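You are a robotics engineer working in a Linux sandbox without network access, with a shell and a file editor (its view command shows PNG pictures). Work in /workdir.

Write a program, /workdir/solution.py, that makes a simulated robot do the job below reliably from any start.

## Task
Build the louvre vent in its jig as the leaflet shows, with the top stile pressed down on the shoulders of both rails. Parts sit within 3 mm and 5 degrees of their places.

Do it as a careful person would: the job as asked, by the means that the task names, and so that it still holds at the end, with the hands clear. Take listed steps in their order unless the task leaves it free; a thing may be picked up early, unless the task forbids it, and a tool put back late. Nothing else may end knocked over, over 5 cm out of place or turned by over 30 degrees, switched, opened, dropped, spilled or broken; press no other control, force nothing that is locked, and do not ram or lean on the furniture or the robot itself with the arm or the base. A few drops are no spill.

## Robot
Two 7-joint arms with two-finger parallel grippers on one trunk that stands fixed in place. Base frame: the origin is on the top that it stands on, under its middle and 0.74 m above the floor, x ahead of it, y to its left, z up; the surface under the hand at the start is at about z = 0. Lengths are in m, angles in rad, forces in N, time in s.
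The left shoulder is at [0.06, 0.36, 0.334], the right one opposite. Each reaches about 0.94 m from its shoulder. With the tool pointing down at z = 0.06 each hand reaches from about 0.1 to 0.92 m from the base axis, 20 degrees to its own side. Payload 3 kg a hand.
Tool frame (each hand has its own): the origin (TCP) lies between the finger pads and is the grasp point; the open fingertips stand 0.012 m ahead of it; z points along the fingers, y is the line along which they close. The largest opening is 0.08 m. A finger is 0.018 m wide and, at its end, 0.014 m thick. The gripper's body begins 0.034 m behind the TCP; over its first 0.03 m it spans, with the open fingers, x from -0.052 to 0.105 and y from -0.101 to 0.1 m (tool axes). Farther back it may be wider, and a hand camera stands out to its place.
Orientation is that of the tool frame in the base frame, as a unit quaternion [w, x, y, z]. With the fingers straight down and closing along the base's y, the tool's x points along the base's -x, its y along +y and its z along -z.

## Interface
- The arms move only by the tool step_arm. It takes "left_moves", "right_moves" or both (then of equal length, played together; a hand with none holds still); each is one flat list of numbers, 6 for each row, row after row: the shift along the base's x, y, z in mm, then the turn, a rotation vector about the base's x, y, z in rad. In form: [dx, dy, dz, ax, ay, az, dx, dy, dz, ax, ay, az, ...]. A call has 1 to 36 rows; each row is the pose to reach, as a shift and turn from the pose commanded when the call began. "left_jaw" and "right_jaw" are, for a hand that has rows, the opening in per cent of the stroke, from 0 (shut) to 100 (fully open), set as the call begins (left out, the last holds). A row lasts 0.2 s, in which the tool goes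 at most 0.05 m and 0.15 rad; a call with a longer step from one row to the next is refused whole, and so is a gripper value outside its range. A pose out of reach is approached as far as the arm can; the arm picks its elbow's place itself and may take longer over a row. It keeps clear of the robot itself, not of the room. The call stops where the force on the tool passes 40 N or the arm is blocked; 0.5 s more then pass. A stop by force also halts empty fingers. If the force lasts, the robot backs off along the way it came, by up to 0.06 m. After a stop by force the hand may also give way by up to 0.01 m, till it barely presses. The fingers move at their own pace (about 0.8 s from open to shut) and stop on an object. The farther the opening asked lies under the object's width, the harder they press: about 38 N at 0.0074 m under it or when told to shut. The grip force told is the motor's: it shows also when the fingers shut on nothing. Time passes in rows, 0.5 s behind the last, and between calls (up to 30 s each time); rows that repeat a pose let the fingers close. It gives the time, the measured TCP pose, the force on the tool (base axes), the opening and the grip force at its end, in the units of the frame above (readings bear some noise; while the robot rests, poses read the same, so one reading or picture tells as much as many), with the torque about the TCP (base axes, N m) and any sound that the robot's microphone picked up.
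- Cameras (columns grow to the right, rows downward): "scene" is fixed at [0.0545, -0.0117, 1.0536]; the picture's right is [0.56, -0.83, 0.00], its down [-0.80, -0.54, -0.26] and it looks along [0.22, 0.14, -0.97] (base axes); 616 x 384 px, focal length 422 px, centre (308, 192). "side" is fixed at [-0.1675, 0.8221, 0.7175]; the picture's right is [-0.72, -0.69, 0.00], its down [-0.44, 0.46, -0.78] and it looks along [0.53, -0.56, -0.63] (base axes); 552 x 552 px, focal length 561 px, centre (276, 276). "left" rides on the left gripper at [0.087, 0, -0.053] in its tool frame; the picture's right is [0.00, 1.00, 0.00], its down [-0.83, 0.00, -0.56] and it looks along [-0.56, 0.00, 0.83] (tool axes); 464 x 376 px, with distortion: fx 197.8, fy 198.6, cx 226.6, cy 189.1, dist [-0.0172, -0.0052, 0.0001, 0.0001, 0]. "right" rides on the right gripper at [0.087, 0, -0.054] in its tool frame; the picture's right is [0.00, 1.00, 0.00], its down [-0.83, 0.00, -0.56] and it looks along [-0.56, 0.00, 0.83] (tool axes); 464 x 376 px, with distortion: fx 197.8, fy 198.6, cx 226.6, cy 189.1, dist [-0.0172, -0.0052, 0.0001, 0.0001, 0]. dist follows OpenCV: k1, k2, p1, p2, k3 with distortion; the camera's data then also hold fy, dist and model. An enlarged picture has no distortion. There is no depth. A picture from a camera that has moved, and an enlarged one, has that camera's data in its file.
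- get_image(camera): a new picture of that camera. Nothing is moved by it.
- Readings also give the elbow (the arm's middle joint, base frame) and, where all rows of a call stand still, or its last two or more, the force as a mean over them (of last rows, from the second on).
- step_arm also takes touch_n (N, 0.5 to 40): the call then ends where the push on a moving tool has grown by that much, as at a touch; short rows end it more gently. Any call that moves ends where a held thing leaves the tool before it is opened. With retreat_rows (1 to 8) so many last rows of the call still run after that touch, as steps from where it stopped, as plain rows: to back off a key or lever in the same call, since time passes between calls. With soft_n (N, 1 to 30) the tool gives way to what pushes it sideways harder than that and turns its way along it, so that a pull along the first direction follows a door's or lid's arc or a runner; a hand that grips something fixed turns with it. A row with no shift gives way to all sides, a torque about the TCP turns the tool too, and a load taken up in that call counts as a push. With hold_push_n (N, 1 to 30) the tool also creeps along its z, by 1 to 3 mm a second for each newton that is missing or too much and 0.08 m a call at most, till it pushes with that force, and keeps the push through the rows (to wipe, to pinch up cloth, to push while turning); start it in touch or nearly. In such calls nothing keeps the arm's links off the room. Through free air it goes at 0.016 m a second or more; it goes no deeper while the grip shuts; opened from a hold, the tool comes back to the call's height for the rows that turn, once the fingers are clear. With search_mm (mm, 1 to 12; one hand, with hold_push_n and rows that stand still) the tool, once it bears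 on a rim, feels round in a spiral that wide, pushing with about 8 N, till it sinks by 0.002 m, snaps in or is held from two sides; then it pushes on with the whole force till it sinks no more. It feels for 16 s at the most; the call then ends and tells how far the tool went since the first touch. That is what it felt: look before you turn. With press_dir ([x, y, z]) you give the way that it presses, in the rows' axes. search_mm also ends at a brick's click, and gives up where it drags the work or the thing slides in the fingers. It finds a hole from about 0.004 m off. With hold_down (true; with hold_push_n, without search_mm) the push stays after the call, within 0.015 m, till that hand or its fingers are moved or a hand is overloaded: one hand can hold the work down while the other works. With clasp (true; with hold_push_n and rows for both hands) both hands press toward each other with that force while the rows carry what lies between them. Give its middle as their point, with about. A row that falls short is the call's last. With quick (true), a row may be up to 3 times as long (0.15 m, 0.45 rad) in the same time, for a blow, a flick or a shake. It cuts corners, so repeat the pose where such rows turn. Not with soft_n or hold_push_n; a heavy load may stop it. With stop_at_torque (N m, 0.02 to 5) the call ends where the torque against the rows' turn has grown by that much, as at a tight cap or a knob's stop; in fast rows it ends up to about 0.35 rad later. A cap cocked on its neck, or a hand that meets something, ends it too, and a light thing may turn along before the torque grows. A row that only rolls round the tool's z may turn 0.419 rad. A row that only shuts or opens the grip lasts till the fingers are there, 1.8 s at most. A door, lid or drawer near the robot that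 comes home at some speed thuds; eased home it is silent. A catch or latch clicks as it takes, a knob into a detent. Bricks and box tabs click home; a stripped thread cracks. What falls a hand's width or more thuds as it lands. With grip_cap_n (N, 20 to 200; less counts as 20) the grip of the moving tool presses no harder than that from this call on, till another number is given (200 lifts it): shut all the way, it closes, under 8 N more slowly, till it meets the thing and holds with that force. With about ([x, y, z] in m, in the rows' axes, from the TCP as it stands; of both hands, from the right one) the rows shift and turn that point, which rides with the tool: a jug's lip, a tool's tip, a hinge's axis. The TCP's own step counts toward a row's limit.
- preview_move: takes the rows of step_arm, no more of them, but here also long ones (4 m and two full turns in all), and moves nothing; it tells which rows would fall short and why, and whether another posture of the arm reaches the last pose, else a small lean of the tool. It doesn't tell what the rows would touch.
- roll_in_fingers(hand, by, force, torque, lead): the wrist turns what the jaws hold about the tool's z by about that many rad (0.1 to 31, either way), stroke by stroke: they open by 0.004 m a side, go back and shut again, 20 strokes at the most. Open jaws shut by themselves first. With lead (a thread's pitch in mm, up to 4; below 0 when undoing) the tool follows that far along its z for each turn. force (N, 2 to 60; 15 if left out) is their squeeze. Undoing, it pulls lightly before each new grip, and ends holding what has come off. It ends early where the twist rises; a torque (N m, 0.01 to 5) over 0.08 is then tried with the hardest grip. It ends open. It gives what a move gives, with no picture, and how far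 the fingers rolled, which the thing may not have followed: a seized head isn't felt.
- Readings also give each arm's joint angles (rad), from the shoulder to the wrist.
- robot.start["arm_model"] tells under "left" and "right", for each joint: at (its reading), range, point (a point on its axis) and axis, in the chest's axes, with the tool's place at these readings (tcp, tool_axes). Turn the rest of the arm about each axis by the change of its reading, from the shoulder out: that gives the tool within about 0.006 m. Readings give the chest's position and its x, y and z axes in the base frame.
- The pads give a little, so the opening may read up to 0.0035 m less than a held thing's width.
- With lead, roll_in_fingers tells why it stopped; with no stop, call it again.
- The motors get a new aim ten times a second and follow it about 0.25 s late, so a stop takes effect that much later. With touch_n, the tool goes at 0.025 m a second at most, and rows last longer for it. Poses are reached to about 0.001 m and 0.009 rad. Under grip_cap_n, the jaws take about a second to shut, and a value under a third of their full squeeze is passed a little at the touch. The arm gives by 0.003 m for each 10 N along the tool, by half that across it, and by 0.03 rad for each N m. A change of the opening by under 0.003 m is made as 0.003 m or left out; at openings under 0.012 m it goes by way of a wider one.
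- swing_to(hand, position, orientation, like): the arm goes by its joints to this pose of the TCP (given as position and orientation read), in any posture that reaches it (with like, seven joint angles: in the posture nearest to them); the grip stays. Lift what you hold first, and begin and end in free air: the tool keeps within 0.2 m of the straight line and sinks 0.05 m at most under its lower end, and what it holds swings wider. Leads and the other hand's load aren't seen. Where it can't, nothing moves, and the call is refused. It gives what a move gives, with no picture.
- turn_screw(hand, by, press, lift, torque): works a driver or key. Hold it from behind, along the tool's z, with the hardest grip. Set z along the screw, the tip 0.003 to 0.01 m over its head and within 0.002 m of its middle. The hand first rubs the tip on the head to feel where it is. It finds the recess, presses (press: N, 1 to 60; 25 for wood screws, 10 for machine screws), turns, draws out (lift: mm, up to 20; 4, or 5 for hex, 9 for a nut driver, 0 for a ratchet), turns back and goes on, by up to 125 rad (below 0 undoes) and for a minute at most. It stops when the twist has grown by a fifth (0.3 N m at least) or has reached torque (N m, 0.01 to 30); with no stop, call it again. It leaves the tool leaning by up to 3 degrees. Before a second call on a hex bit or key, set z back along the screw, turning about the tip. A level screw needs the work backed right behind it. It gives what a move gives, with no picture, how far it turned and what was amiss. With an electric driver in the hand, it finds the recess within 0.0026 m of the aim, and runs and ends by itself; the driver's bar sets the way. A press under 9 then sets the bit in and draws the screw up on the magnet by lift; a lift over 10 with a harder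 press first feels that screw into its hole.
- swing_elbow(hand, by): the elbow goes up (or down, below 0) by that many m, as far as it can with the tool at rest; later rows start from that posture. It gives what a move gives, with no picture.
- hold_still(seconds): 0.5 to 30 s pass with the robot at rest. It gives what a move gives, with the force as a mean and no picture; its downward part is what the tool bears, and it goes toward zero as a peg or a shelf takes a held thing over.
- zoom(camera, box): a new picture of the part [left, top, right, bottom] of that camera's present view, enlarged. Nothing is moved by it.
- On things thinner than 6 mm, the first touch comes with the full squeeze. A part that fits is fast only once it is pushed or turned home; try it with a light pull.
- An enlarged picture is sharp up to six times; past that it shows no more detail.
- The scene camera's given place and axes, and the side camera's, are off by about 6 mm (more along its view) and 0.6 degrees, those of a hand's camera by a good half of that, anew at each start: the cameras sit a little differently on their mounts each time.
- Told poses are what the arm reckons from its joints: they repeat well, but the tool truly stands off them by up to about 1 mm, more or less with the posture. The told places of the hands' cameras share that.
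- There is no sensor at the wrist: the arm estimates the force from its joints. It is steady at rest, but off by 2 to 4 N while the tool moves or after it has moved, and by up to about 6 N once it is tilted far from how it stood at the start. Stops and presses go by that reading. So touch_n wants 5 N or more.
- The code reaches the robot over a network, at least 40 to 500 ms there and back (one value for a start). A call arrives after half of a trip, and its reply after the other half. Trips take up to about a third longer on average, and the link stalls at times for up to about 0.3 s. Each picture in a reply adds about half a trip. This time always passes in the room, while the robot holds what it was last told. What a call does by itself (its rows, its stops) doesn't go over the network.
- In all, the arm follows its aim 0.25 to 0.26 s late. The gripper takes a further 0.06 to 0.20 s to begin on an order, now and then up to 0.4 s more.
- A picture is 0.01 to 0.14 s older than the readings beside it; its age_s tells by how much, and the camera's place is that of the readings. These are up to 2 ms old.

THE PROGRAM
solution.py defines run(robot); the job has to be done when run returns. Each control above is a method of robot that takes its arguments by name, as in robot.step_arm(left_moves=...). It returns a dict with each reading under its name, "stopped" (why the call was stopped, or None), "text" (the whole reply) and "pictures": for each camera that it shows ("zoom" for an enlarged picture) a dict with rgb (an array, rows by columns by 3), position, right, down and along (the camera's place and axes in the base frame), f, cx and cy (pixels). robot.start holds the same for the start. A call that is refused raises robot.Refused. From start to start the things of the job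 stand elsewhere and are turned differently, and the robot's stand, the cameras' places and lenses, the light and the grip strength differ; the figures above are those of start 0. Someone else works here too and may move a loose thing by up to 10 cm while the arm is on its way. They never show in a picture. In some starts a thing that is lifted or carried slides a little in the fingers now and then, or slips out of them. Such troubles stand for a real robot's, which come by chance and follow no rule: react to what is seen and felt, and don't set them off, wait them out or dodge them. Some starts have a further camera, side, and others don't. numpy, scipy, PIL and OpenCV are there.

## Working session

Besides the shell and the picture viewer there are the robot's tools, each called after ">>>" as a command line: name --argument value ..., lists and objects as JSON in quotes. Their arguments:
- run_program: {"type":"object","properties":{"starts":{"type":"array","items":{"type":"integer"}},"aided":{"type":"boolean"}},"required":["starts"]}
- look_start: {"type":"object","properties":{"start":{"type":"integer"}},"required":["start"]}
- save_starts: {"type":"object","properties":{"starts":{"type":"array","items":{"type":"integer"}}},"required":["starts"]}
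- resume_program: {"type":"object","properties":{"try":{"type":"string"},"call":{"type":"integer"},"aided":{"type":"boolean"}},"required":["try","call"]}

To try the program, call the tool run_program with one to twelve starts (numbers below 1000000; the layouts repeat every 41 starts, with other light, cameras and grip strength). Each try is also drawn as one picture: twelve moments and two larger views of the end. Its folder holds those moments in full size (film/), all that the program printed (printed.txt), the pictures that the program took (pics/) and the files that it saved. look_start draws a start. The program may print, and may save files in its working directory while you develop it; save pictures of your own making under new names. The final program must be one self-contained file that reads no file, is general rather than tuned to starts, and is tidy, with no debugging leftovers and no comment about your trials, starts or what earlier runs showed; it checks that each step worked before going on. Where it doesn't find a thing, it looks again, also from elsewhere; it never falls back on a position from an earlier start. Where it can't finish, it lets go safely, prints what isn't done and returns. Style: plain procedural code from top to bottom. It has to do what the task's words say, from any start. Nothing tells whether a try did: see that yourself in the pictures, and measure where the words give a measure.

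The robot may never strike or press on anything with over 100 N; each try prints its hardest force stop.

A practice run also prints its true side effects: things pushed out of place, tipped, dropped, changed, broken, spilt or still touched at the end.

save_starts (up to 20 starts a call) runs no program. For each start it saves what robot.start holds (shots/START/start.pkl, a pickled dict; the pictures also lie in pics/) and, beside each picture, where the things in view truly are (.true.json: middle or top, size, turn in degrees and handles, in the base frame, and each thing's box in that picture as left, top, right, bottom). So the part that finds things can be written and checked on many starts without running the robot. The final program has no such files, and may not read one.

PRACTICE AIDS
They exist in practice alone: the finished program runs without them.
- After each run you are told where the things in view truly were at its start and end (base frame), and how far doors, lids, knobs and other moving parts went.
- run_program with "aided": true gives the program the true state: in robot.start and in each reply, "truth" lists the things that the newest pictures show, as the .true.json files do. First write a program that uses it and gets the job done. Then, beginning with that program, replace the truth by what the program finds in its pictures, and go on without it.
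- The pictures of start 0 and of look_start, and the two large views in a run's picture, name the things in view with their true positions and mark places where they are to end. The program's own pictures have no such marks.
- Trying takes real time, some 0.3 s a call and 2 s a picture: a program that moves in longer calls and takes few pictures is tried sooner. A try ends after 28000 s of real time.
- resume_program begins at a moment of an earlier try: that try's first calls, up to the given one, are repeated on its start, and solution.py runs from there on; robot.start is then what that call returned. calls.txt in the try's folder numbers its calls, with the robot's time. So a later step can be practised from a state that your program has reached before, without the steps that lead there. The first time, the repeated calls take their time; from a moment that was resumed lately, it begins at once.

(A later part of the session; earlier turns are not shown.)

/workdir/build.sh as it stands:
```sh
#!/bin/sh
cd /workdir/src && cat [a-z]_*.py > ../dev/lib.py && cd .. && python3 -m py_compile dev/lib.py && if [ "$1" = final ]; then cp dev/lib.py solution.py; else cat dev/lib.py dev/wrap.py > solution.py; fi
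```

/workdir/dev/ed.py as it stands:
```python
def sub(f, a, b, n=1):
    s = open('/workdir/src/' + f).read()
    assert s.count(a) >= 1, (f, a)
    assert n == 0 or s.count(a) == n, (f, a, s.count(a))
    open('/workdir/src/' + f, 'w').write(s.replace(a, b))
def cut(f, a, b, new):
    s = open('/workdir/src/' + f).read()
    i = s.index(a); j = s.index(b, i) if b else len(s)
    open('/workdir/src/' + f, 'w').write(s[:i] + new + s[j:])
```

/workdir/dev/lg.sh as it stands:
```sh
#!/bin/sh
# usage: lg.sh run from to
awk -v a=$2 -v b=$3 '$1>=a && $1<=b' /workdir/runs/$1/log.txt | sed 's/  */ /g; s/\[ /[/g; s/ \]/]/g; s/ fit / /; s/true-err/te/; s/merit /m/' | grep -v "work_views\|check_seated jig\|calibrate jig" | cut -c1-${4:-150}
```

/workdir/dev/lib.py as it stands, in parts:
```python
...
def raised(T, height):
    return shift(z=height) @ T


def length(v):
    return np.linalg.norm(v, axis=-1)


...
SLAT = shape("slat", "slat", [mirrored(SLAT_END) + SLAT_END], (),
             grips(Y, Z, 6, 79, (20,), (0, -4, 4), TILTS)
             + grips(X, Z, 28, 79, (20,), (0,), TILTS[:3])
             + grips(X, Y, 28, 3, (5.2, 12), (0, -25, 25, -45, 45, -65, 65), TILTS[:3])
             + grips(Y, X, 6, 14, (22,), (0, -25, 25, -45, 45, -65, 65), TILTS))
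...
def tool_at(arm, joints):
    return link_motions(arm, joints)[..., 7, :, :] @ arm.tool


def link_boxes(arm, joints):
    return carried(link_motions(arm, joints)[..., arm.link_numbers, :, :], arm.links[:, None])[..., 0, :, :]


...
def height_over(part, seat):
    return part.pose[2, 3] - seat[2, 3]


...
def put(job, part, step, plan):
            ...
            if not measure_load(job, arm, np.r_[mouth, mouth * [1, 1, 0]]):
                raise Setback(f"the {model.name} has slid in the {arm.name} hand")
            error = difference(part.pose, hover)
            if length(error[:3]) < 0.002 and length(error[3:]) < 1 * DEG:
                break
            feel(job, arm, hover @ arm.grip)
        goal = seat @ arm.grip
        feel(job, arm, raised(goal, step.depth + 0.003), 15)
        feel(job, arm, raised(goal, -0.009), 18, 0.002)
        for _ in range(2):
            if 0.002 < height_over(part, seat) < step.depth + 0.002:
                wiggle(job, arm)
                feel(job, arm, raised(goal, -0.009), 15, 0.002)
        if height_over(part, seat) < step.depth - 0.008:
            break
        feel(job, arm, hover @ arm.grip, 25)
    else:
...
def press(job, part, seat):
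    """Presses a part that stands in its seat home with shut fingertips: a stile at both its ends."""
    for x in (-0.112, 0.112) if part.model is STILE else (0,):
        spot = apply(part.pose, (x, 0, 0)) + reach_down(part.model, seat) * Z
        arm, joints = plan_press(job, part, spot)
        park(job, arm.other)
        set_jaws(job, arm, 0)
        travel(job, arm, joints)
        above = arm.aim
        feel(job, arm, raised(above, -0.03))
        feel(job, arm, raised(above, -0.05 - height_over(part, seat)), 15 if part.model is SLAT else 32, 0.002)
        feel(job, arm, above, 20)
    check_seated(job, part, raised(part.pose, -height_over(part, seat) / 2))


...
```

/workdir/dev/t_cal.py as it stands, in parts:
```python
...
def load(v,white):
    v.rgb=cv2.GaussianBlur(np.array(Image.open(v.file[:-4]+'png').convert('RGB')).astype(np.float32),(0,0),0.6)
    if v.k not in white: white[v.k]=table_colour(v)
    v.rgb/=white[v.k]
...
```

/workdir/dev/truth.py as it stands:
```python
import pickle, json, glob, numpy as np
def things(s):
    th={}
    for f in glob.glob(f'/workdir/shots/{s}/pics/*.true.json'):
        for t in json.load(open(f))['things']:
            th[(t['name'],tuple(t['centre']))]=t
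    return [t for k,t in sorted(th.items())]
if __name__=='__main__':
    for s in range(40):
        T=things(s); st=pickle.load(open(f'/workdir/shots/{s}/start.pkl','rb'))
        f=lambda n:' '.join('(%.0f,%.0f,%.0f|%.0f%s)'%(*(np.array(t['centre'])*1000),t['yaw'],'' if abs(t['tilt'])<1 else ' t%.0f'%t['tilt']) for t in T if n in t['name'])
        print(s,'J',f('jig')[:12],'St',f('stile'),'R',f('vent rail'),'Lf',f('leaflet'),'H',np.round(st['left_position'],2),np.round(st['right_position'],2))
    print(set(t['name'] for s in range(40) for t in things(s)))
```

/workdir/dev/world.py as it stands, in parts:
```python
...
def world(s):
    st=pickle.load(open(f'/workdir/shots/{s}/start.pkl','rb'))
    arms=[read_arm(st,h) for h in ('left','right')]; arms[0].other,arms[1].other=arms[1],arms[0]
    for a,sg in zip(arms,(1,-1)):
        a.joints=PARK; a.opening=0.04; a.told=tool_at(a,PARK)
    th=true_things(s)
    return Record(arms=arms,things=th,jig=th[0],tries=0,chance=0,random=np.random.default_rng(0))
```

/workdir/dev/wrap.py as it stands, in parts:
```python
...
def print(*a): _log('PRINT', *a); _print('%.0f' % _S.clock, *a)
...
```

```bash
cd /workdir; grep -l " 251.9 *SWING" runs/029_*/log.txt; grep -n " 240.8 *feel\| 213.9 *feel" runs/029_*/log.txt | cut -c1-100;  awk '$2>205 && $2<225' runs/029_start82/calls.txt; cd dev; OMP_NUM_THREADS=1 python3 - <<'E'
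from world import *
np.set_printoptions(precision=2,suppress=True,linewidth=200)
job=world(18)
import glob
for f in sorted(glob.glob('/workdir/runs/02[59]*/swings.pkl')):
  for r in pickle.load(open(f,'rb')):
    arm=job.arms[r['arm']=='right']
    dev=length(link_boxes(arm,r['q1'])[2,:3,3]-link_boxes(arm,r['like'])[2,:3,3])
    if dev>0.06: print(f[14:25],r['arm'],r['t1'],'elbow off %.2f'%dev,r['q0'],r['like'],r['q1'],r['load'],tool_at(arm,r['like'])[:3,3])
E
```

```text
runs/029_start73/log.txt
runs/029_start74/log.txt:52: 240.8   feel right F 12 short 9.8 at [334.9 146.3 201.7] force [-0.6  1
runs/029_start82/log.txt:39: 213.9   feel right F 12 short 9.1 at [335.8 226.8 203.2] force [ 0.8 -0
96 208.6 s step_arm
97 211.0 s step_arm
98 213.9 s step_arm
99 214.0 s zoom
100 214.2 s zoom
101 218.4 s step_arm
102 221.3 s swing_to
103 221.4 s zoom
104 223.2 s step_arm
025_start43 right 359.4 elbow off 0.08 [-0.34 -0.87  0.54  2.81  0.68  1.31  0.11] [ 0.78 -1.13 -0.85  2.05 -0.26  1.87 -1.35] [ 0.55 -0.92 -0.82  2.06 -0.1   1.82 -1.57] None [ 0.34 -0.53  0.53]
025_start45 left 18.7 elbow off 0.08 [ 0.06 -0.38 -0.04  2.17 -0.03  1.73  0.02] [ 0.8  -1.22 -0.77  2.15 -0.38  1.87 -1.39] [ 0.58 -1.04 -0.74  2.16 -0.24  1.79 -1.59] None [0.33 0.52 0.52]
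025_start59 right 88.4 elbow off 0.10 [ 0.82 -1.18 -0.87  2.12 -0.42  1.96 -1.42] [ 0.68 -1.2  -0.8   2.05 -0.42  1.85 -1.35] [ 0.41 -0.97 -0.78  2.08 -0.24  1.75 -1.58] None [ 0.32 -0.59  0.53]
025_start59 right 362.1 elbow off 0.08 [ 0.78 -1.14 -0.87  2.12 -0.4   1.94 -1.46] [ 0.85 -1.17 -0.87  2.06 -0.28  1.8  -1.55] [ 0.64 -0.96 -0.85  2.07 -0.12  1.76 -1.75] None [ 0.37 -0.53  0.53]
025_start59 left 454.6 elbow off 0.11 [-0.01 -0.5   0.3   2.25  0.14  1.39  0.22] [ 0.78 -1.27 -0.85  2.05 -0.43  1.93 -1.27] [ 0.5  -0.98 -0.84  2.08 -0.23  1.81 -1.55] None [0.32 0.58 0.51]
025_start59 left 591.2 elbow off 0.09 [-0.31 -0.57 -0.27  2.39 -0.39  1.75 -0.49] [ 0.73 -1.12 -0.81  2.02 -0.44  1.87 -1.31] [ 0.47 -0.9  -0.79  2.04 -0.26  1.77 -1.53] None [0.34 0.58 0.53]
025_start59 right 596.5 elbow off 0.08 [ 0.82 -1.18 -0.87  2.12 -0.42  1.96 -1.42] [ 0.72 -1.14 -0.88  2.03 -0.34  1.83 -1.38] [ 0.52 -0.93 -0.86  2.04 -0.18  1.77 -1.57] None [ 0.34 -0.58  0.52]
025_start59 left 744.4 elbow off 0.17 [ 0.83  0.62  0.29  1.51 -0.2   1.07 -0.39] [ 0.48 -0.16  0.47  2.6   0.12  0.68 -1.51] [ 0.71  0.38  0.38  1.85 -0.19  0.95 -0.67] slat [0.32 0.01 0.21]
025_start59 left 1386.0 elbow off 0.22 [-0.24 -0.37  0.07  1.96  0.14  1.77 -0.81] [ 0.89 -1.33 -0.75  2.02 -0.18  1.76 -1.47] [ 0.21 -0.78 -0.69  2.01  0.31  1.81 -2.06] None [0.34 0.51 0.6 ]
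025_start62 right 710.4 elbow off 0.09 [-0.04  0.35  0.06  2.21  0.11  1.76 -2.49] [ 0.73 -1.13 -0.75  2.08 -0.37  1.81 -1.45] [ 0.46 -0.93 -0.7   2.1  -0.2   1.73 -1.66] None [ 0.35 -0.54  0.54]
025_start64 left 21.4 elbow off 0.11 [ 0.3  -0.39  0.13  2.2   0.23  1.73  0.41] [ 0.77 -1.23 -0.72  2.17 -0.34  1.81 -1.39] [ 0.46 -1.   -0.66  2.18 -0.15  1.73 -1.66] None [0.33 0.5  0.54]
025_start64 right 25.6 elbow off 0.11 [ 0.82 -1.18 -0.87  2.11 -0.42  1.96 -1.42] [ 0.52 -1.19 -0.73  2.13 -0.46  1.7  -1.06] [ 0.18 -0.95 -0.67  2.15 -0.21  1.58 -1.34] None [ 0.31 -0.61  0.55]
025_start66 left 18.8 elbow off 0.11 [-0.03 -0.39 -0.11  2.18 -0.11  1.76 -0.12] [ 0.77 -1.23 -0.72  2.17 -0.34  1.81 -1.39] [ 0.46 -1.   -0.66  2.18 -0.15  1.73 -1.66] None [0.33 0.5  0.54]
025_start67 right 62.7 elbow off 0.12 [ 0.12 -0.46 -0.17  2.23 -0.09  1.83 -0.03] [ 0.8  -0.96 -0.24  2.15  0.11  1.56 -0.92] [ 0.32 -0.9  -0.04  2.13  0.38  1.65 -1.21] None [ 0.3  -0.22  0.64]
025_start67 right 106.7 elbow off 0.11 [-0.76 -0.61  0.41  2.35 -0.04  1.91 -0.49] [ 0.75 -1.24 -0.81  2.08 -0.4   1.9  -1.22] [ 0.45 -0.97 -0.78  2.1  -0.2   1.8  -1.5 ] None [ 0.32 -0.57  0.52]
025_start70 right 525.6 elbow off 0.09 [ 0.34  0.34 -0.24  1.47  0.21  1.9  -2.14] [ 0.71 -1.03 -0.75  1.94 -0.29  1.83 -1.4 ] [ 0.42 -0.82 -0.69  1.95 -0.1   1.78 -1.63] None [ 0.35 -0.55  0.58]
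025_start70 left 609.9 elbow off 0.07 [-0.44  0.71  1.    2.25  1.75  0.91  1.39] [ 0.84 -1.13 -0.79  2.11 -0.28  1.84 -1.17] [ 0.65 -0.98 -0.76  2.12 -0.16  1.79 -1.34] None [0.36 0.49 0.53]
029_start72 left 561.0 elbow off 0.14 [-1.03  0.49  0.17  2.27  0.51  1.79  0.08] [ 0.89 -1.14 -0.68  1.93 -0.24  1.62 -1.57] [ 0.42 -0.83 -0.62  1.94  0.14  1.6  -1.93] None [0.39 0.49 0.65]
029_start73 right 255.3 elbow off 0.19 [ 0.55 -0.33  0.07  2.75  0.    0.72 -0.95] [ 1.01  0.43  0.07  1.82 -0.04  0.9   0.31] [ 0.64 -0.16  0.08  2.56 -0.01  0.76 -0.68] slat [0.37 0.21 0.2 ]
029_start74 left 15.7 elbow off 0.09 [-0.08 -0.4  -0.21  2.17 -0.19  1.8  -0.25] [ 0.65 -1.02 -0.73  1.89 -0.46  1.45 -1.07] [ 0.34 -0.81 -0.68  1.91 -0.16  1.36 -1.3 ] None [0.4  0.62 0.66]
029_start74 right 464.2 elbow off 0.11 [ 0.14 -0.51 -0.18  2.23  0.43  1.35 -2.11] [ 0.79 -1.16 -0.63  2.05 -0.27  1.84 -1.5 ] [ 0.42 -0.94 -0.57  2.06 -0.06  1.78 -1.78] None [ 0.33 -0.48  0.59]
029_start78 right 637.9 elbow off 0.08 [ 0.74 -0.15 -0.17  1.75 -0.55  1.59 -1.89] [ 0.79 -1.01 -0.7   2.   -0.43  1.84 -1.52] [ 0.53 -0.85 -0.64  2.02 -0.28  1.76 -1.71] None [ 0.37 -0.52  0.56]
029_start80 right 91.2 elbow off 0.09 [ 0.82 -1.18 -0.87  2.12 -0.42  1.96 -1.42] [ 0.74 -1.15 -0.59  2.12 -0.22  1.78 -1.35] [ 0.45 -0.99 -0.53  2.13 -0.06  1.74 -1.58] None [ 0.33 -0.45  0.59]
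029_start80 right 106.8 elbow off 0.08 [-0.02 -0.81  0.    2.52  0.    1.71 -0.02] [ 0.68 -1.16 -0.83  2.06 -0.24  1.85 -1.47] [ 0.46 -0.96 -0.8   2.08 -0.1   1.81 -1.67] None [ 0.32 -0.55  0.54]
```

```bash
cd /workdir; cat > solution.py <<'E'
import numpy as np
def run(robot):
    def show(tag,r):
        print(tag,round(r['clock'],2), np.round(np.array(r['right_position'])*1000,1), r['right_force'], r['right_joint angles'], r['right_elbow'], r.get('stopped'), r.get('text','').split('chest axes')[-1][50:400])
    def rows(d,n,rest=1):
        z=[d*(k+1)/n for k in range(n)]+[d]*rest
        return [float(v) for q in z for v in (0,0,q,0,0,0)]
    show('start',robot.start)
    show('up',robot.step_arm(right_moves=rows(50,10),touch_n=12))
    show('still',robot.hold_still(seconds=1))
    show('up',robot.step_arm(right_moves=rows(30,6),touch_n=12))
    show('down',robot.step_arm(right_moves=rows(-50,10),touch_n=12))
    show('up',robot.step_arm(right_moves=rows(50,10)))
E

```

```text
(no output)
```

>>> resume_program --try "029_start82" --call 97

```text
start 82: the program ran to its end; ended at 223 s after 5 calls; force stops 0; side effects: none; picture: runs/032_start82/film.png
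truly, at the start (base frame, m): slotted stile middle [0.434, 0.126, 0.012], turned -99.0 degrees; slotted stile middle [0.51, 0.138, 0.012], turned -88.0 degrees; vent rail middle [0.287, 0.608, 0.017], turned -73.0 degrees; vent rail middle [0.278, 0.421, 0.017], turned -173.0 degrees; louvre slat middle [0.368, -0.096, 0.085], turned 0.0 degrees; louvre slat middle [0.368, -0.148, 0.085], turned 0.0 degrees; louvre slat middle [0.368, -0.204, 0.085], turned 0.0 degrees; louvre slat middle [0.452, -0.1, 0.085], turned 0.0 degrees; louvre slat middle [0.452, -0.148, 0.085], turned 0.0 degrees; louvre slat middle [0.452, -0.2, 0.085], turned 0.0 degrees; leaflet middle [0.661, 0.119, 0.133], turned -93.0 degrees
truly, at the end (base frame, m): slotted stile middle [0.335, 0.15, 0.024], turned -90.0 degrees; slotted stile middle [0.51, 0.138, 0.012], turned -88.0 degrees; vent rail middle [0.287, 0.608, 0.017], turned -73.0 degrees; vent rail middle [0.278, 0.421, 0.017], turned -173.0 degrees; louvre slat middle [0.335, 0.225, 0.091], turned -45.0 degrees; louvre slat middle [0.368, -0.148, 0.085], turned 0.0 degrees; louvre slat middle [0.368, -0.204, 0.085], turned 0.0 degrees; louvre slat middle [0.452, -0.1, 0.085], turned 0.0 degrees; louvre slat middle [0.452, -0.148, 0.085], turned 0.0 degrees; louvre slat middle [0.452, -0.2, 0.085], turned 0.0 degrees; leaflet middle [0.661, 0.119, 0.133], turned -93.0 degrees
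start 211.0 [336.8 227.5 162.3] [0.9, -0.5, -0.2] [0.899, 0.517, 0.257, 1.819, -0.178, 0.824, 0.459] [0.1839, -0.171, 0.5689] None 0]]
up 213.8 [336.3 227.2 202.7] [1.0, -0.5, -0.3] [0.888, 0.454, 0.271, 1.805, -0.157, 0.901, 0.447] [0.1751, -0.1828, 0.5831] None 0]]
still 215.5 [336.4 227.1 202.6] [0.9, -0.5, -0.3] [0.888, 0.454, 0.271, 1.805, -0.157, 0.901, 0.447] [0.1751, -0.1828, 0.5831] None 0]]
up 217.6 [336.5 227.1 233.5] [1.0, 0.3, -0.6] [0.881, 0.414, 0.281, 1.782, -0.141, 0.962, 0.436] [0.1689, -0.1921, 0.5921] None 0]]
down 220.4 [336.7 226.9 183.3] [0.2, 0.9, -0.7] [0.888, 0.482, 0.267, 1.815, -0.168, 0.862, 0.454] [0.18, -0.1779, 0.5769] None 0]]
up 223.2 [336.2 226.8 233.4] [-0.4, -0.5, -0.8] [0.878, 0.412, 0.284, 1.785, -0.143, 0.962, 0.438] [0.1689, -0.1921, 0.5919] None 0]]
```

```bash
cd /workdir; ./build.sh; cat runs/032_start82/printed.txt
```

```text
start 211.0 [336.8 227.5 162.3] [0.9, -0.5, -0.2] [0.899, 0.517, 0.257, 1.819, -0.178, 0.824, 0.459] [0.1839, -0.171, 0.5689] None 0]]
up 213.8 [336.3 227.2 202.7] [1.0, -0.5, -0.3] [0.888, 0.454, 0.271, 1.805, -0.157, 0.901, 0.447] [0.1751, -0.1828, 0.5831] None 0]]
still 215.5 [336.4 227.1 202.6] [0.9, -0.5, -0.3] [0.888, 0.454, 0.271, 1.805, -0.157, 0.901, 0.447] [0.1751, -0.1828, 0.5831] None 0]]
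up 217.6 [336.5 227.1 233.5] [1.0, 0.3, -0.6] [0.881, 0.414, 0.281, 1.782, -0.141, 0.962, 0.436] [0.1689, -0.1921, 0.5921] None 0]]
down 220.4 [336.7 226.9 183.3] [0.2, 0.9, -0.7] [0.888, 0.482, 0.267, 1.815, -0.168, 0.862, 0.454] [0.18, -0.1779, 0.5769] None 0]]
up 223.2 [336.2 226.8 233.4] [-0.4, -0.5, -0.8] [0.878, 0.412, 0.284, 1.785, -0.143, 0.962, 0.438] [0.1689, -0.1921, 0.5919] None 0]]
```

```bash
cd /workdir; dev/lg.sh 029_start82 200 215 170; grep -h -B1 " feel right F 12 short" runs/029_*/log.txt | sed 's/  */ /g' | cut -c1-140; grep -h "F 18" runs/029_*/log.txt | sed 's/.*force \[//; s/\].*//' | awk '{print int($3/5)*5}' | sort -n | uniq -c
```

```text
 201.9 measure_load slat f020 out 0.98 sides 0.98 n 200 m137 d [-0.6 -0.5 0.2] [0.1 -0. -0.] te [-0.2 0.3 0.4]
 208.6 feel right F 18 short 9.3 at [337. 227.6 162.2] force [1.7 -2.8 16.6] load [336. 226.3 91.]
 213.9 feel right F 12 short 9.1 at [335.8 226.8 203.2] force [0.8 -0.2 -0.3] load 
 213.9 check_seated slat f021 out 0.96 sides 0.96 n 268 m199 d [-0.1 -0.5 -0.1] [0.2 0.1 -0.2] te [-0. 0.2 -0.1]
 213.9 pick right slat at [451.5 -97.7 85.4] grip [0. 0. 71.] z[0. 0. -1.] y[1. 0. 0.] cost 1.0
 380.4 feel right F 18 short 8.7 at [337.1 146.7 160.1] force [-1.6 -3.5 16.5] load [336.2 146.3 90.4]
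 385.3 feel right F 12 short 8.7 at [336.8 145.9 201.4] force [-0.9 -0.4 -0.8] load 
--
 236.0 feel right F 18 short 9.7 at [336.3 147.4 161.4] force [ 0.4 -0.7 17.7] load [336.3 146.8 91.1]
 240.8 feel right F 12 short 9.8 at [334.9 146.3 201.7] force [-0.6 1.1 -1.1] load 
--
 261.8 feel right F 18 short 8.2 at [336.7 146.8 160.3] force [-0.5 -2.6 16.5] load [336.5 146.8 89.8]
 266.9 feel right F 12 short 8.0 at [335.5 145.4 202.5] force [-1.1 -0.4 -3. ] load 
--
 271.8 feel right F 18 short 8.9 at [336.5 146.7 160.2] force [ 1. -2. 17.4] load [336.3 146.9 90.4]
 276.6 feel right F 12 short 8.9 at [335.1 145.1 201.5] force [ 1. -0.1 0.4] load 
--
 235.2 feel right F 18 short 8.3 at [234.2 194.2 159.5] force [-0.3 -2.8 16.2] load [234.9 196.2 89.9]
 240.2 feel right F 12 short 8.3 at [233.3 192.3 201.4] force [ 0.2 0.1 -0.1] load 
--
 478.7 feel right F 18 short 8.9 at [238.9 262.3 162.2] force [-1.8 -3.2 15.1] load [233.6 262.4 90.4]
 483.9 feel right F 12 short 8.8 at [239.7 260.9 203.5] force [ 0.3 0.1 -0.2] load 
--
 208.6 feel right F 18 short 9.3 at [337. 227.6 162.2] force [ 1.7 -2.8 16.6] load [336. 226.3 91. ]
 213.9 feel right F 12 short 9.1 at [335.8 226.8 203.2] force [ 0.8 -0.2 -0.3] load 
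--
 247.3 feel right F 18 short 9.4 at [337.3 197.5 160.7] force [ 0.8 -2.7 17.6] load [335.7 196. 91.2]
 252.4 feel right F 12 short 9.4 at [336.4 197.2 201.4] force [1.6 0.2 0. ] load 
    111 0
      1 5
      8 15
```

```bash
cd /workdir; cp -r src src_v29; PYTHONPATH=dev python3 - <<'E'
from ed import *
sub('i_job.py','raised(goal, -0.009)','raised(goal, -0.013)',2)
sub('i_job.py','raised(above, -0.05 - height_over(part, seat)), 15 if part.model is SLAT else 32','raised(above, -0.055 - height_over(part, seat)), 15 if part.model is SLAT else 30')
E
./build.sh; cat > dev/unused.py <<'E'
import ast,collections,re
src=open('/workdir/dev/lib.py').read(); t=ast.parse(src)
loads=collections.Counter(n.id for n in ast.walk(t) if isinstance(n,ast.Name) and isinstance(n.ctx,ast.Load))
for n in t.body:
    names=[n.name] if isinstance(n,(ast.FunctionDef,ast.ClassDef)) else [x.id for x in ast.walk(n) if isinstance(x,ast.Name) and isinstance(x.ctx,ast.Store)] if isinstance(n,ast.Assign) else [a.asname or a.name for a in n.names] if isinstance(n,(ast.Import,ast.ImportFrom)) else []
    for x in names:
        if not loads[x]: print('unused global',x)
for f in ast.walk(t):
    if isinstance(f,ast.FunctionDef):
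        l={n.id for n in ast.walk(f) if isinstance(n,ast.Name) and isinstance(n.ctx,ast.Load)}
        s={n.id for n in ast.walk(f) if isinstance(n,ast.Name) and isinstance(n.ctx,ast.Store)}|{a.arg for a in f.args.args}
        if s-l-{'_'}: print(f.name,'unused',s-l)
attrs={n.attr for n in ast.walk(t) if isinstance(n,ast.Attribute) and isinstance(n.ctx,ast.Load)}
for c in ast.walk(t):
    if isinstance(c,ast.Call) and getattr(c.func,'id','')=='Record':
        for k in c.keywords:
            if k.arg not in attrs: print('unused field',k.arg)
print([f.name for f in t.body if isinstance(f,ast.FunctionDef) and not ast.get_docstring(f)])
E
python3 dev/unused.py; cat > dev/wrapl.py <<'E'
import sys,ast,tokenize,io,glob
W=120
def breaks(text):
    toks=list(tokenize.generate_tokens(io.StringIO(text).readline)); stack=[]; out=[]; fs=0
    for a,b in zip(toks,toks[1:]):
        if a.type==tokenize.FSTRING_START: fs+=1
        if a.type==tokenize.FSTRING_END: fs-=1
        if fs: continue
        if a.type==tokenize.OP and a.string in '([{': stack.append(a.end)
        if a.type==tokenize.OP and a.string in ')]}': stack.pop()
        if stack and a.end[0]==b.start[0] and b.start[1]>a.end[1] and b.type not in (tokenize.NL,tokenize.NEWLINE):
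            kind=0 if b.string=='for' else 1 if b.string=='if' else 2 if a.string==',' else 2.5 if b.string in ('and','or') else 4 if b.string in ('+','-') and a.type!=tokenize.OP or b.string in ('+','-') and a.string in ')]' else None
            if kind is not None: out.append((a.end[0]-1,a.end[1],b.start[1],stack[-1][1],len(stack),kind))
    return out
for f in sorted(glob.glob('/workdir/src/*.py')):
    text=old=open(f).read(); skip=set()
    while True:
        lines=text.split('\n'); todo=[i for i,l in enumerate(lines) if len(l)>W and l not in skip]
        if not todo: break
        i=todo[0]; l=lines[i]
        c=[b for b in breaks(text) if b[0]==i and b[1]<=W and b[3]<=64 and b[3]+len(l)-b[2]<=W and b[1]>45]
        if not c or min(b[4] for b in c)>2: skip.add(l); continue
        b=min(c,key=lambda b:(b[4],b[5],abs(b[1]-(b[3]+len(l)-b[2])-12)))
        lines[i:i+1]=[l[:b[1]],' '*b[3]+l[b[2]:]]; text='\n'.join(lines)
    assert ast.dump(ast.parse(text))==ast.dump(ast.parse(old))
    open(f,'w').write(text)
E
python3 dev/wrapl.py; grep -n '.\{121,\}' src/*.py | sed 's/src\///'
```

```text
['pose', 'rotation', 'shift', 'turn', 'flat', 'inv', 'apply', 'raised', 'length', 'unit', 'dot', 'box', 'block', 'rod', 'ring', 'mirrored', 'tool_at', 'link_boxes', 'gripper_boxes', 'boxes_of', 'rays', 'in_frame', 'sample', 'set_jaws', 'travel', 'parked', 'park', 'all_of', 'corners', 'others', 'top_of', 'built_in', 'add_thing', 'missing', 'find_missing', 'let_go', 'pick', 'hand_over', 'height_over', 'run']
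a_geom.py:97:# ---------------------------------------------------------------- boxes: poses with half sizes and a rounding in the last row
a_geom.py:140:    apart = np.abs(axes @ offset[..., None]) - np.abs(axes) @ B[:, 3, :3, None] - np.abs(axes @ edges.swapaxes(1, 2)) @ A[:, 3, :3, None]
c_arm.py:91:    last, wrist_side, shoulder_side = np.array(list(itertools.product(np.linspace(low[6] + 0.1, high[6] - 0.1, 48), (1, -1), (1, -1)))).T
d_plan.py:29:    """Room between the arm's links and the obstacles, and between the arm's own parts. 'hand' holds boxes in the tool frame."""
d_plan.py:49:    """Finds the best posture for each of the cheapest tool paths. Gives the whole costs, and the joints along each path.
d_plan.py:51:    The longer a step has been tried in vain, the more chance is mixed into the costs, so that other ways get their turn.
d_plan.py:79:    """For the part at these places and its grips of these numbers: the cost, the opening to come with and the joints to start from."""
d_plan.py:84:    usable = np.flatnonzero((tools[:, 2, 2] < -0.2) & (clearance(gripper_boxes(model.grips[numbers], model.widths[numbers] + 0.006), model.boxes) > 0.002))
d_plan.py:96:    """For each grip: the cost of lowering the part by 'depth' into the best seat, that seat, the way in and its first joints."""
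d_plan.py:115:        costs = entry_costs[s] + 0.5 * crowding(gaps.min(1), -0.002) + crowding(gaps[:, 0], 0.008) + 10 * (1 + upright[s, g]) + 15 * off_centre
d_plan.py:118:            plan.costs[g[k]], plan.seats[g[k]], plan.entries[g[k]], plan.joints[g[k]] = costs[k], seats[s[k]], entries[s[k]], joints[k, 0]
d_plan.py:154:    """The cheapest way to bring the part into a seat of this step: with one hand, from hand to hand, or else there and back again."""
d_plan.py:167:        return taken, onward[taken] + model.grip_costs[taken] + 2 * crowding(clearance(hands[0][:, None], hands[1]), 0.012)
d_plan.py:193:    """How far a lying part has yet to be drawn from each of these places, round the obstacles, till a hand has room for one of these grips."""
d_plan.py:207:    """How shut fingertips can draw a lying part to where it can be gripped, or nearer to such a place. None if they cannot."""
d_plan.py:210:    angles, distances = np.array(list(itertools.product(np.arange(0, 360, 22.5) * DEG, (0.02, 0.03, 0.04, 0.055, 0.075, 0.1, 0.14, 0.19)))).T
d_plan.py:229:    shares, yaws, tilts = np.array(list(itertools.product((0, -0.3, 0.3, -0.6, 0.6), np.arange(0, 360, 22.5) * DEG, np.array(TILTS[:5]) * DEG))).T
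d_plan.py:272:    cameras = pose(points.mean(0)) @ turn(Z, yaw) @ turn(X, np.pi + tilt) @ turn(Z, roll) @ shift(z=-distance) @ turn(X, -10 * DEG)
e_fit.py:41:    """Points on the model's edges that the view shows, their edges' numbers, and how these edges' faces are turned to it.
e_fit.py:117:    """Lays the model's edges on those in the views. Gives the pose, a merit, and the share of the outline that was found.
f_find.py:22:        result = match[model.colour] * (1 - 0.6 * cv2.GaussianBlur(match[model.colour], (0, 0), view.f / 10)) + np.maximum.reduce(list(match.values())) - 1
f_find.py:73:        on_table = np.flatnonzero((ways[:, 2] < 0) & np.all(np.abs((eyes - ways * (eyes / ways)[:, 2:])[:, :2] - [0.35, 0.08]) < [0.5, 0.68], 1))
f_find.py:77:        states[:, :2] = (eyes[chosen] + ways[chosen] * ((lying(model, states)[:, 2, 3] - eyes[chosen, 2]) / ways[chosen, 2])[:, None])[:, :2]
g_act.py:107:    told = pose(picture["position"], Rotation.from_matrix(np.array([picture["right"], picture["down"], picture["along"]]).T).as_matrix())
g_act.py:124:    colours = sample(view.rgb, pixels[None, in_frame(view, pixels) & ~hidden(spots, view.pose[:3, 3], view.covers)])[0] + 1
h_know.py:126:            for x, y, z, tilt in SURVEY + scatter * job.random.uniform(-1, 1, (len(SURVEY), 4)) * [0.12, 0.12, 0.03, 12]:
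h_know.py:149:    """Looks for whatever is missing: round the place where it was, then over the whole table, each time from elsewhere."""
h_know.py:167:    """Finds from views of the jig how the hand cameras truly sit, at work and when parked, and measures everything anew."""
h_know.py:175:                sightings.append((view, seen.pose, np.linalg.inv(np.linalg.cholesky(np.linalg.inv(seen.information + 100 * np.eye(6)) + noise @ noise.T))))
h_know.py:218:    """Views of these points from both hands, each shifted so that it shows the jig and its stile just where they are known to be."""
h_know.py:229:    """Finds how the part sits in the fingers, and to the mouth of its seat. The pads hold it square, but it may slide and turn between them."""
h_know.py:249:        along_pads, across_pads, angles = job.random.normal(size=(3, 6000)) * job.random.uniform(0.2, 1, 6000) * [[0.05], [0.01], [0.5]]
h_know.py:250:        slid = arm.told @ turn(Y, angles) @ inv(arm.told) @ squared @ pose(np.c_[along_pads, across_pads] @ pad_axes[:, ::2].T)
i_job.py:33:    result = fit_standing(job, part, [view]) if standing else fit(part.model, part.pose, [view], doubt((4, 4, 1), (0.5, 0.5, 2)), others(job, part))
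i_job.py:111:    """Presses the held part down lightly and works it to and fro, so that it slides off the chamfer that it has caught on."""
i_job.py:224:    """Works through the steps till all are done, a part cannot be found, or a step has been tried in vain for too long."""
```

```bash
cd /workdir; wc -l src/*.py; grep -n '.\{121,\}' src/*.py; cat build.sh
```

```text
  155 src/a_geom.py
  109 src/b_kit.py
  139 src/c_arm.py
  350 src/d_plan.py
  143 src/e_fit.py
  117 src/f_find.py
  131 src/g_act.py
  260 src/h_know.py
  278 src/i_job.py
 1682 total
src/a_geom.py:97:# ---------------------------------------------------------------- boxes: poses with half sizes and a rounding in the last row
src/a_geom.py:140:    apart = np.abs(axes @ offset[..., None]) - np.abs(axes) @ B[:, 3, :3, None] - np.abs(axes @ edges.swapaxes(1, 2)) @ A[:, 3, :3, None]
src/c_arm.py:91:    last, wrist_side, shoulder_side = np.array(list(itertools.product(np.linspace(low[6] + 0.1, high[6] - 0.1, 48), (1, -1), (1, -1)))).T
src/d_plan.py:29:    """Room between the arm's links and the obstacles, and between the arm's own parts. 'hand' holds boxes in the tool frame."""
src/d_plan.py:49:    """Finds the best posture for each of the cheapest tool paths. Gives the whole costs, and the joints along each path.
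src/d_plan.py:51:    The longer a step has been tried in vain, the more chance is mixed into the costs, so that other ways get their turn.
src/d_plan.py:79:    """For the part at these places and its grips of these numbers: the cost, the opening to come with and the joints to start from."""
src/d_plan.py:84:    usable = np.flatnonzero((tools[:, 2, 2] < -0.2) & (clearance(gripper_boxes(model.grips[numbers], model.widths[numbers] + 0.006), model.boxes) > 0.002))
src/d_plan.py:96:    """For each grip: the cost of lowering the part by 'depth' into the best seat, that seat, the way in and its first joints."""
src/d_plan.py:115:        costs = entry_costs[s] + 0.5 * crowding(gaps.min(1), -0.002) + crowding(gaps[:, 0], 0.008) + 10 * (1 + upright[s, g]) + 15 * off_centre
src/d_plan.py:118:            plan.costs[g[k]], plan.seats[g[k]], plan.entries[g[k]], plan.joints[g[k]] = costs[k], seats[s[k]], entries[s[k]], joints[k, 0]
src/d_plan.py:154:    """The cheapest way to bring the part into a seat of this step: with one hand, from hand to hand, or else there and back again."""
src/d_plan.py:167:        return taken, onward[taken] + model.grip_costs[taken] + 2 * crowding(clearance(hands[0][:, None], hands[1]), 0.012)
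src/d_plan.py:193:    """How far a lying part has yet to be drawn from each of these places, round the obstacles, till a hand has room for one of these grips."""
src/d_plan.py:207:    """How shut fingertips can draw a lying part to where it can be gripped, or nearer to such a place. None if they cannot."""
src/d_plan.py:210:    angles, distances = np.array(list(itertools.product(np.arange(0, 360, 22.5) * DEG, (0.02, 0.03, 0.04, 0.055, 0.075, 0.1, 0.14, 0.19)))).T
src/d_plan.py:229:    shares, yaws, tilts = np.array(list(itertools.product((0, -0.3, 0.3, -0.6, 0.6), np.arange(0, 360, 22.5) * DEG, np.array(TILTS[:5]) * DEG))).T
src/d_plan.py:272:    cameras = pose(points.mean(0)) @ turn(Z, yaw) @ turn(X, np.pi + tilt) @ turn(Z, roll) @ shift(z=-distance) @ turn(X, -10 * DEG)
src/e_fit.py:41:    """Points on the model's edges that the view shows, their edges' numbers, and how these edges' faces are turned to it.
src/e_fit.py:117:    """Lays the model's edges on those in the views. Gives the pose, a merit, and the share of the outline that was found.
src/f_find.py:22:        result = match[model.colour] * (1 - 0.6 * cv2.GaussianBlur(match[model.colour], (0, 0), view.f / 10)) + np.maximum.reduce(list(match.values())) - 1
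src/f_find.py:73:        on_table = np.flatnonzero((ways[:, 2] < 0) & np.all(np.abs((eyes - ways * (eyes / ways)[:, 2:])[:, :2] - [0.35, 0.08]) < [0.5, 0.68], 1))
src/f_find.py:77:        states[:, :2] = (eyes[chosen] + ways[chosen] * ((lying(model, states)[:, 2, 3] - eyes[chosen, 2]) / ways[chosen, 2])[:, None])[:, :2]
src/g_act.py:107:    told = pose(picture["position"], Rotation.from_matrix(np.array([picture["right"], picture["down"], picture["along"]]).T).as_matrix())
src/g_act.py:124:    colours = sample(view.rgb, pixels[None, in_frame(view, pixels) & ~hidden(spots, view.pose[:3, 3], view.covers)])[0] + 1
src/h_know.py:126:            for x, y, z, tilt in SURVEY + scatter * job.random.uniform(-1, 1, (len(SURVEY), 4)) * [0.12, 0.12, 0.03, 12]:
src/h_know.py:149:    """Looks for whatever is missing: round the place where it was, then over the whole table, each time from elsewhere."""
src/h_know.py:167:    """Finds from views of the jig how the hand cameras truly sit, at work and when parked, and measures everything anew."""
src/h_know.py:175:                sightings.append((view, seen.pose, np.linalg.inv(np.linalg.cholesky(np.linalg.inv(seen.information + 100 * np.eye(6)) + noise @ noise.T))))
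src/h_know.py:218:    """Views of these points from both hands, each shifted so that it shows the jig and its stile just where they are known to be."""
src/h_know.py:229:    """Finds how the part sits in the fingers, and to the mouth of its seat. The pads hold it square, but it may slide and turn between them."""
src/h_know.py:249:        along_pads, across_pads, angles = job.random.normal(size=(3, 6000)) * job.random.uniform(0.2, 1, 6000) * [[0.05], [0.01], [0.5]]
src/h_know.py:250:        slid = arm.told @ turn(Y, angles) @ inv(arm.told) @ squared @ pose(np.c_[along_pads, across_pads] @ pad_axes[:, ::2].T)
src/i_job.py:33:    result = fit_standing(job, part, [view]) if standing else fit(part.model, part.pose, [view], doubt((4, 4, 1), (0.5, 0.5, 2)), others(job, part))
src/i_job.py:111:    """Presses the held part down lightly and works it to and fro, so that it slides off the chamfer that it has caught on."""
src/i_job.py:224:    """Works through the steps till all are done, a part cannot be found, or a step has been tried in vain for too long."""
#!/bin/sh
cd /workdir/src && cat [a-z]_*.py > ../dev/lib.py && cd .. && python3 -m py_compile dev/lib.py && if [ "$1" = final ]; then cp dev/lib.py solution.py; else cat dev/lib.py dev/wrap.py > solution.py; fi
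```

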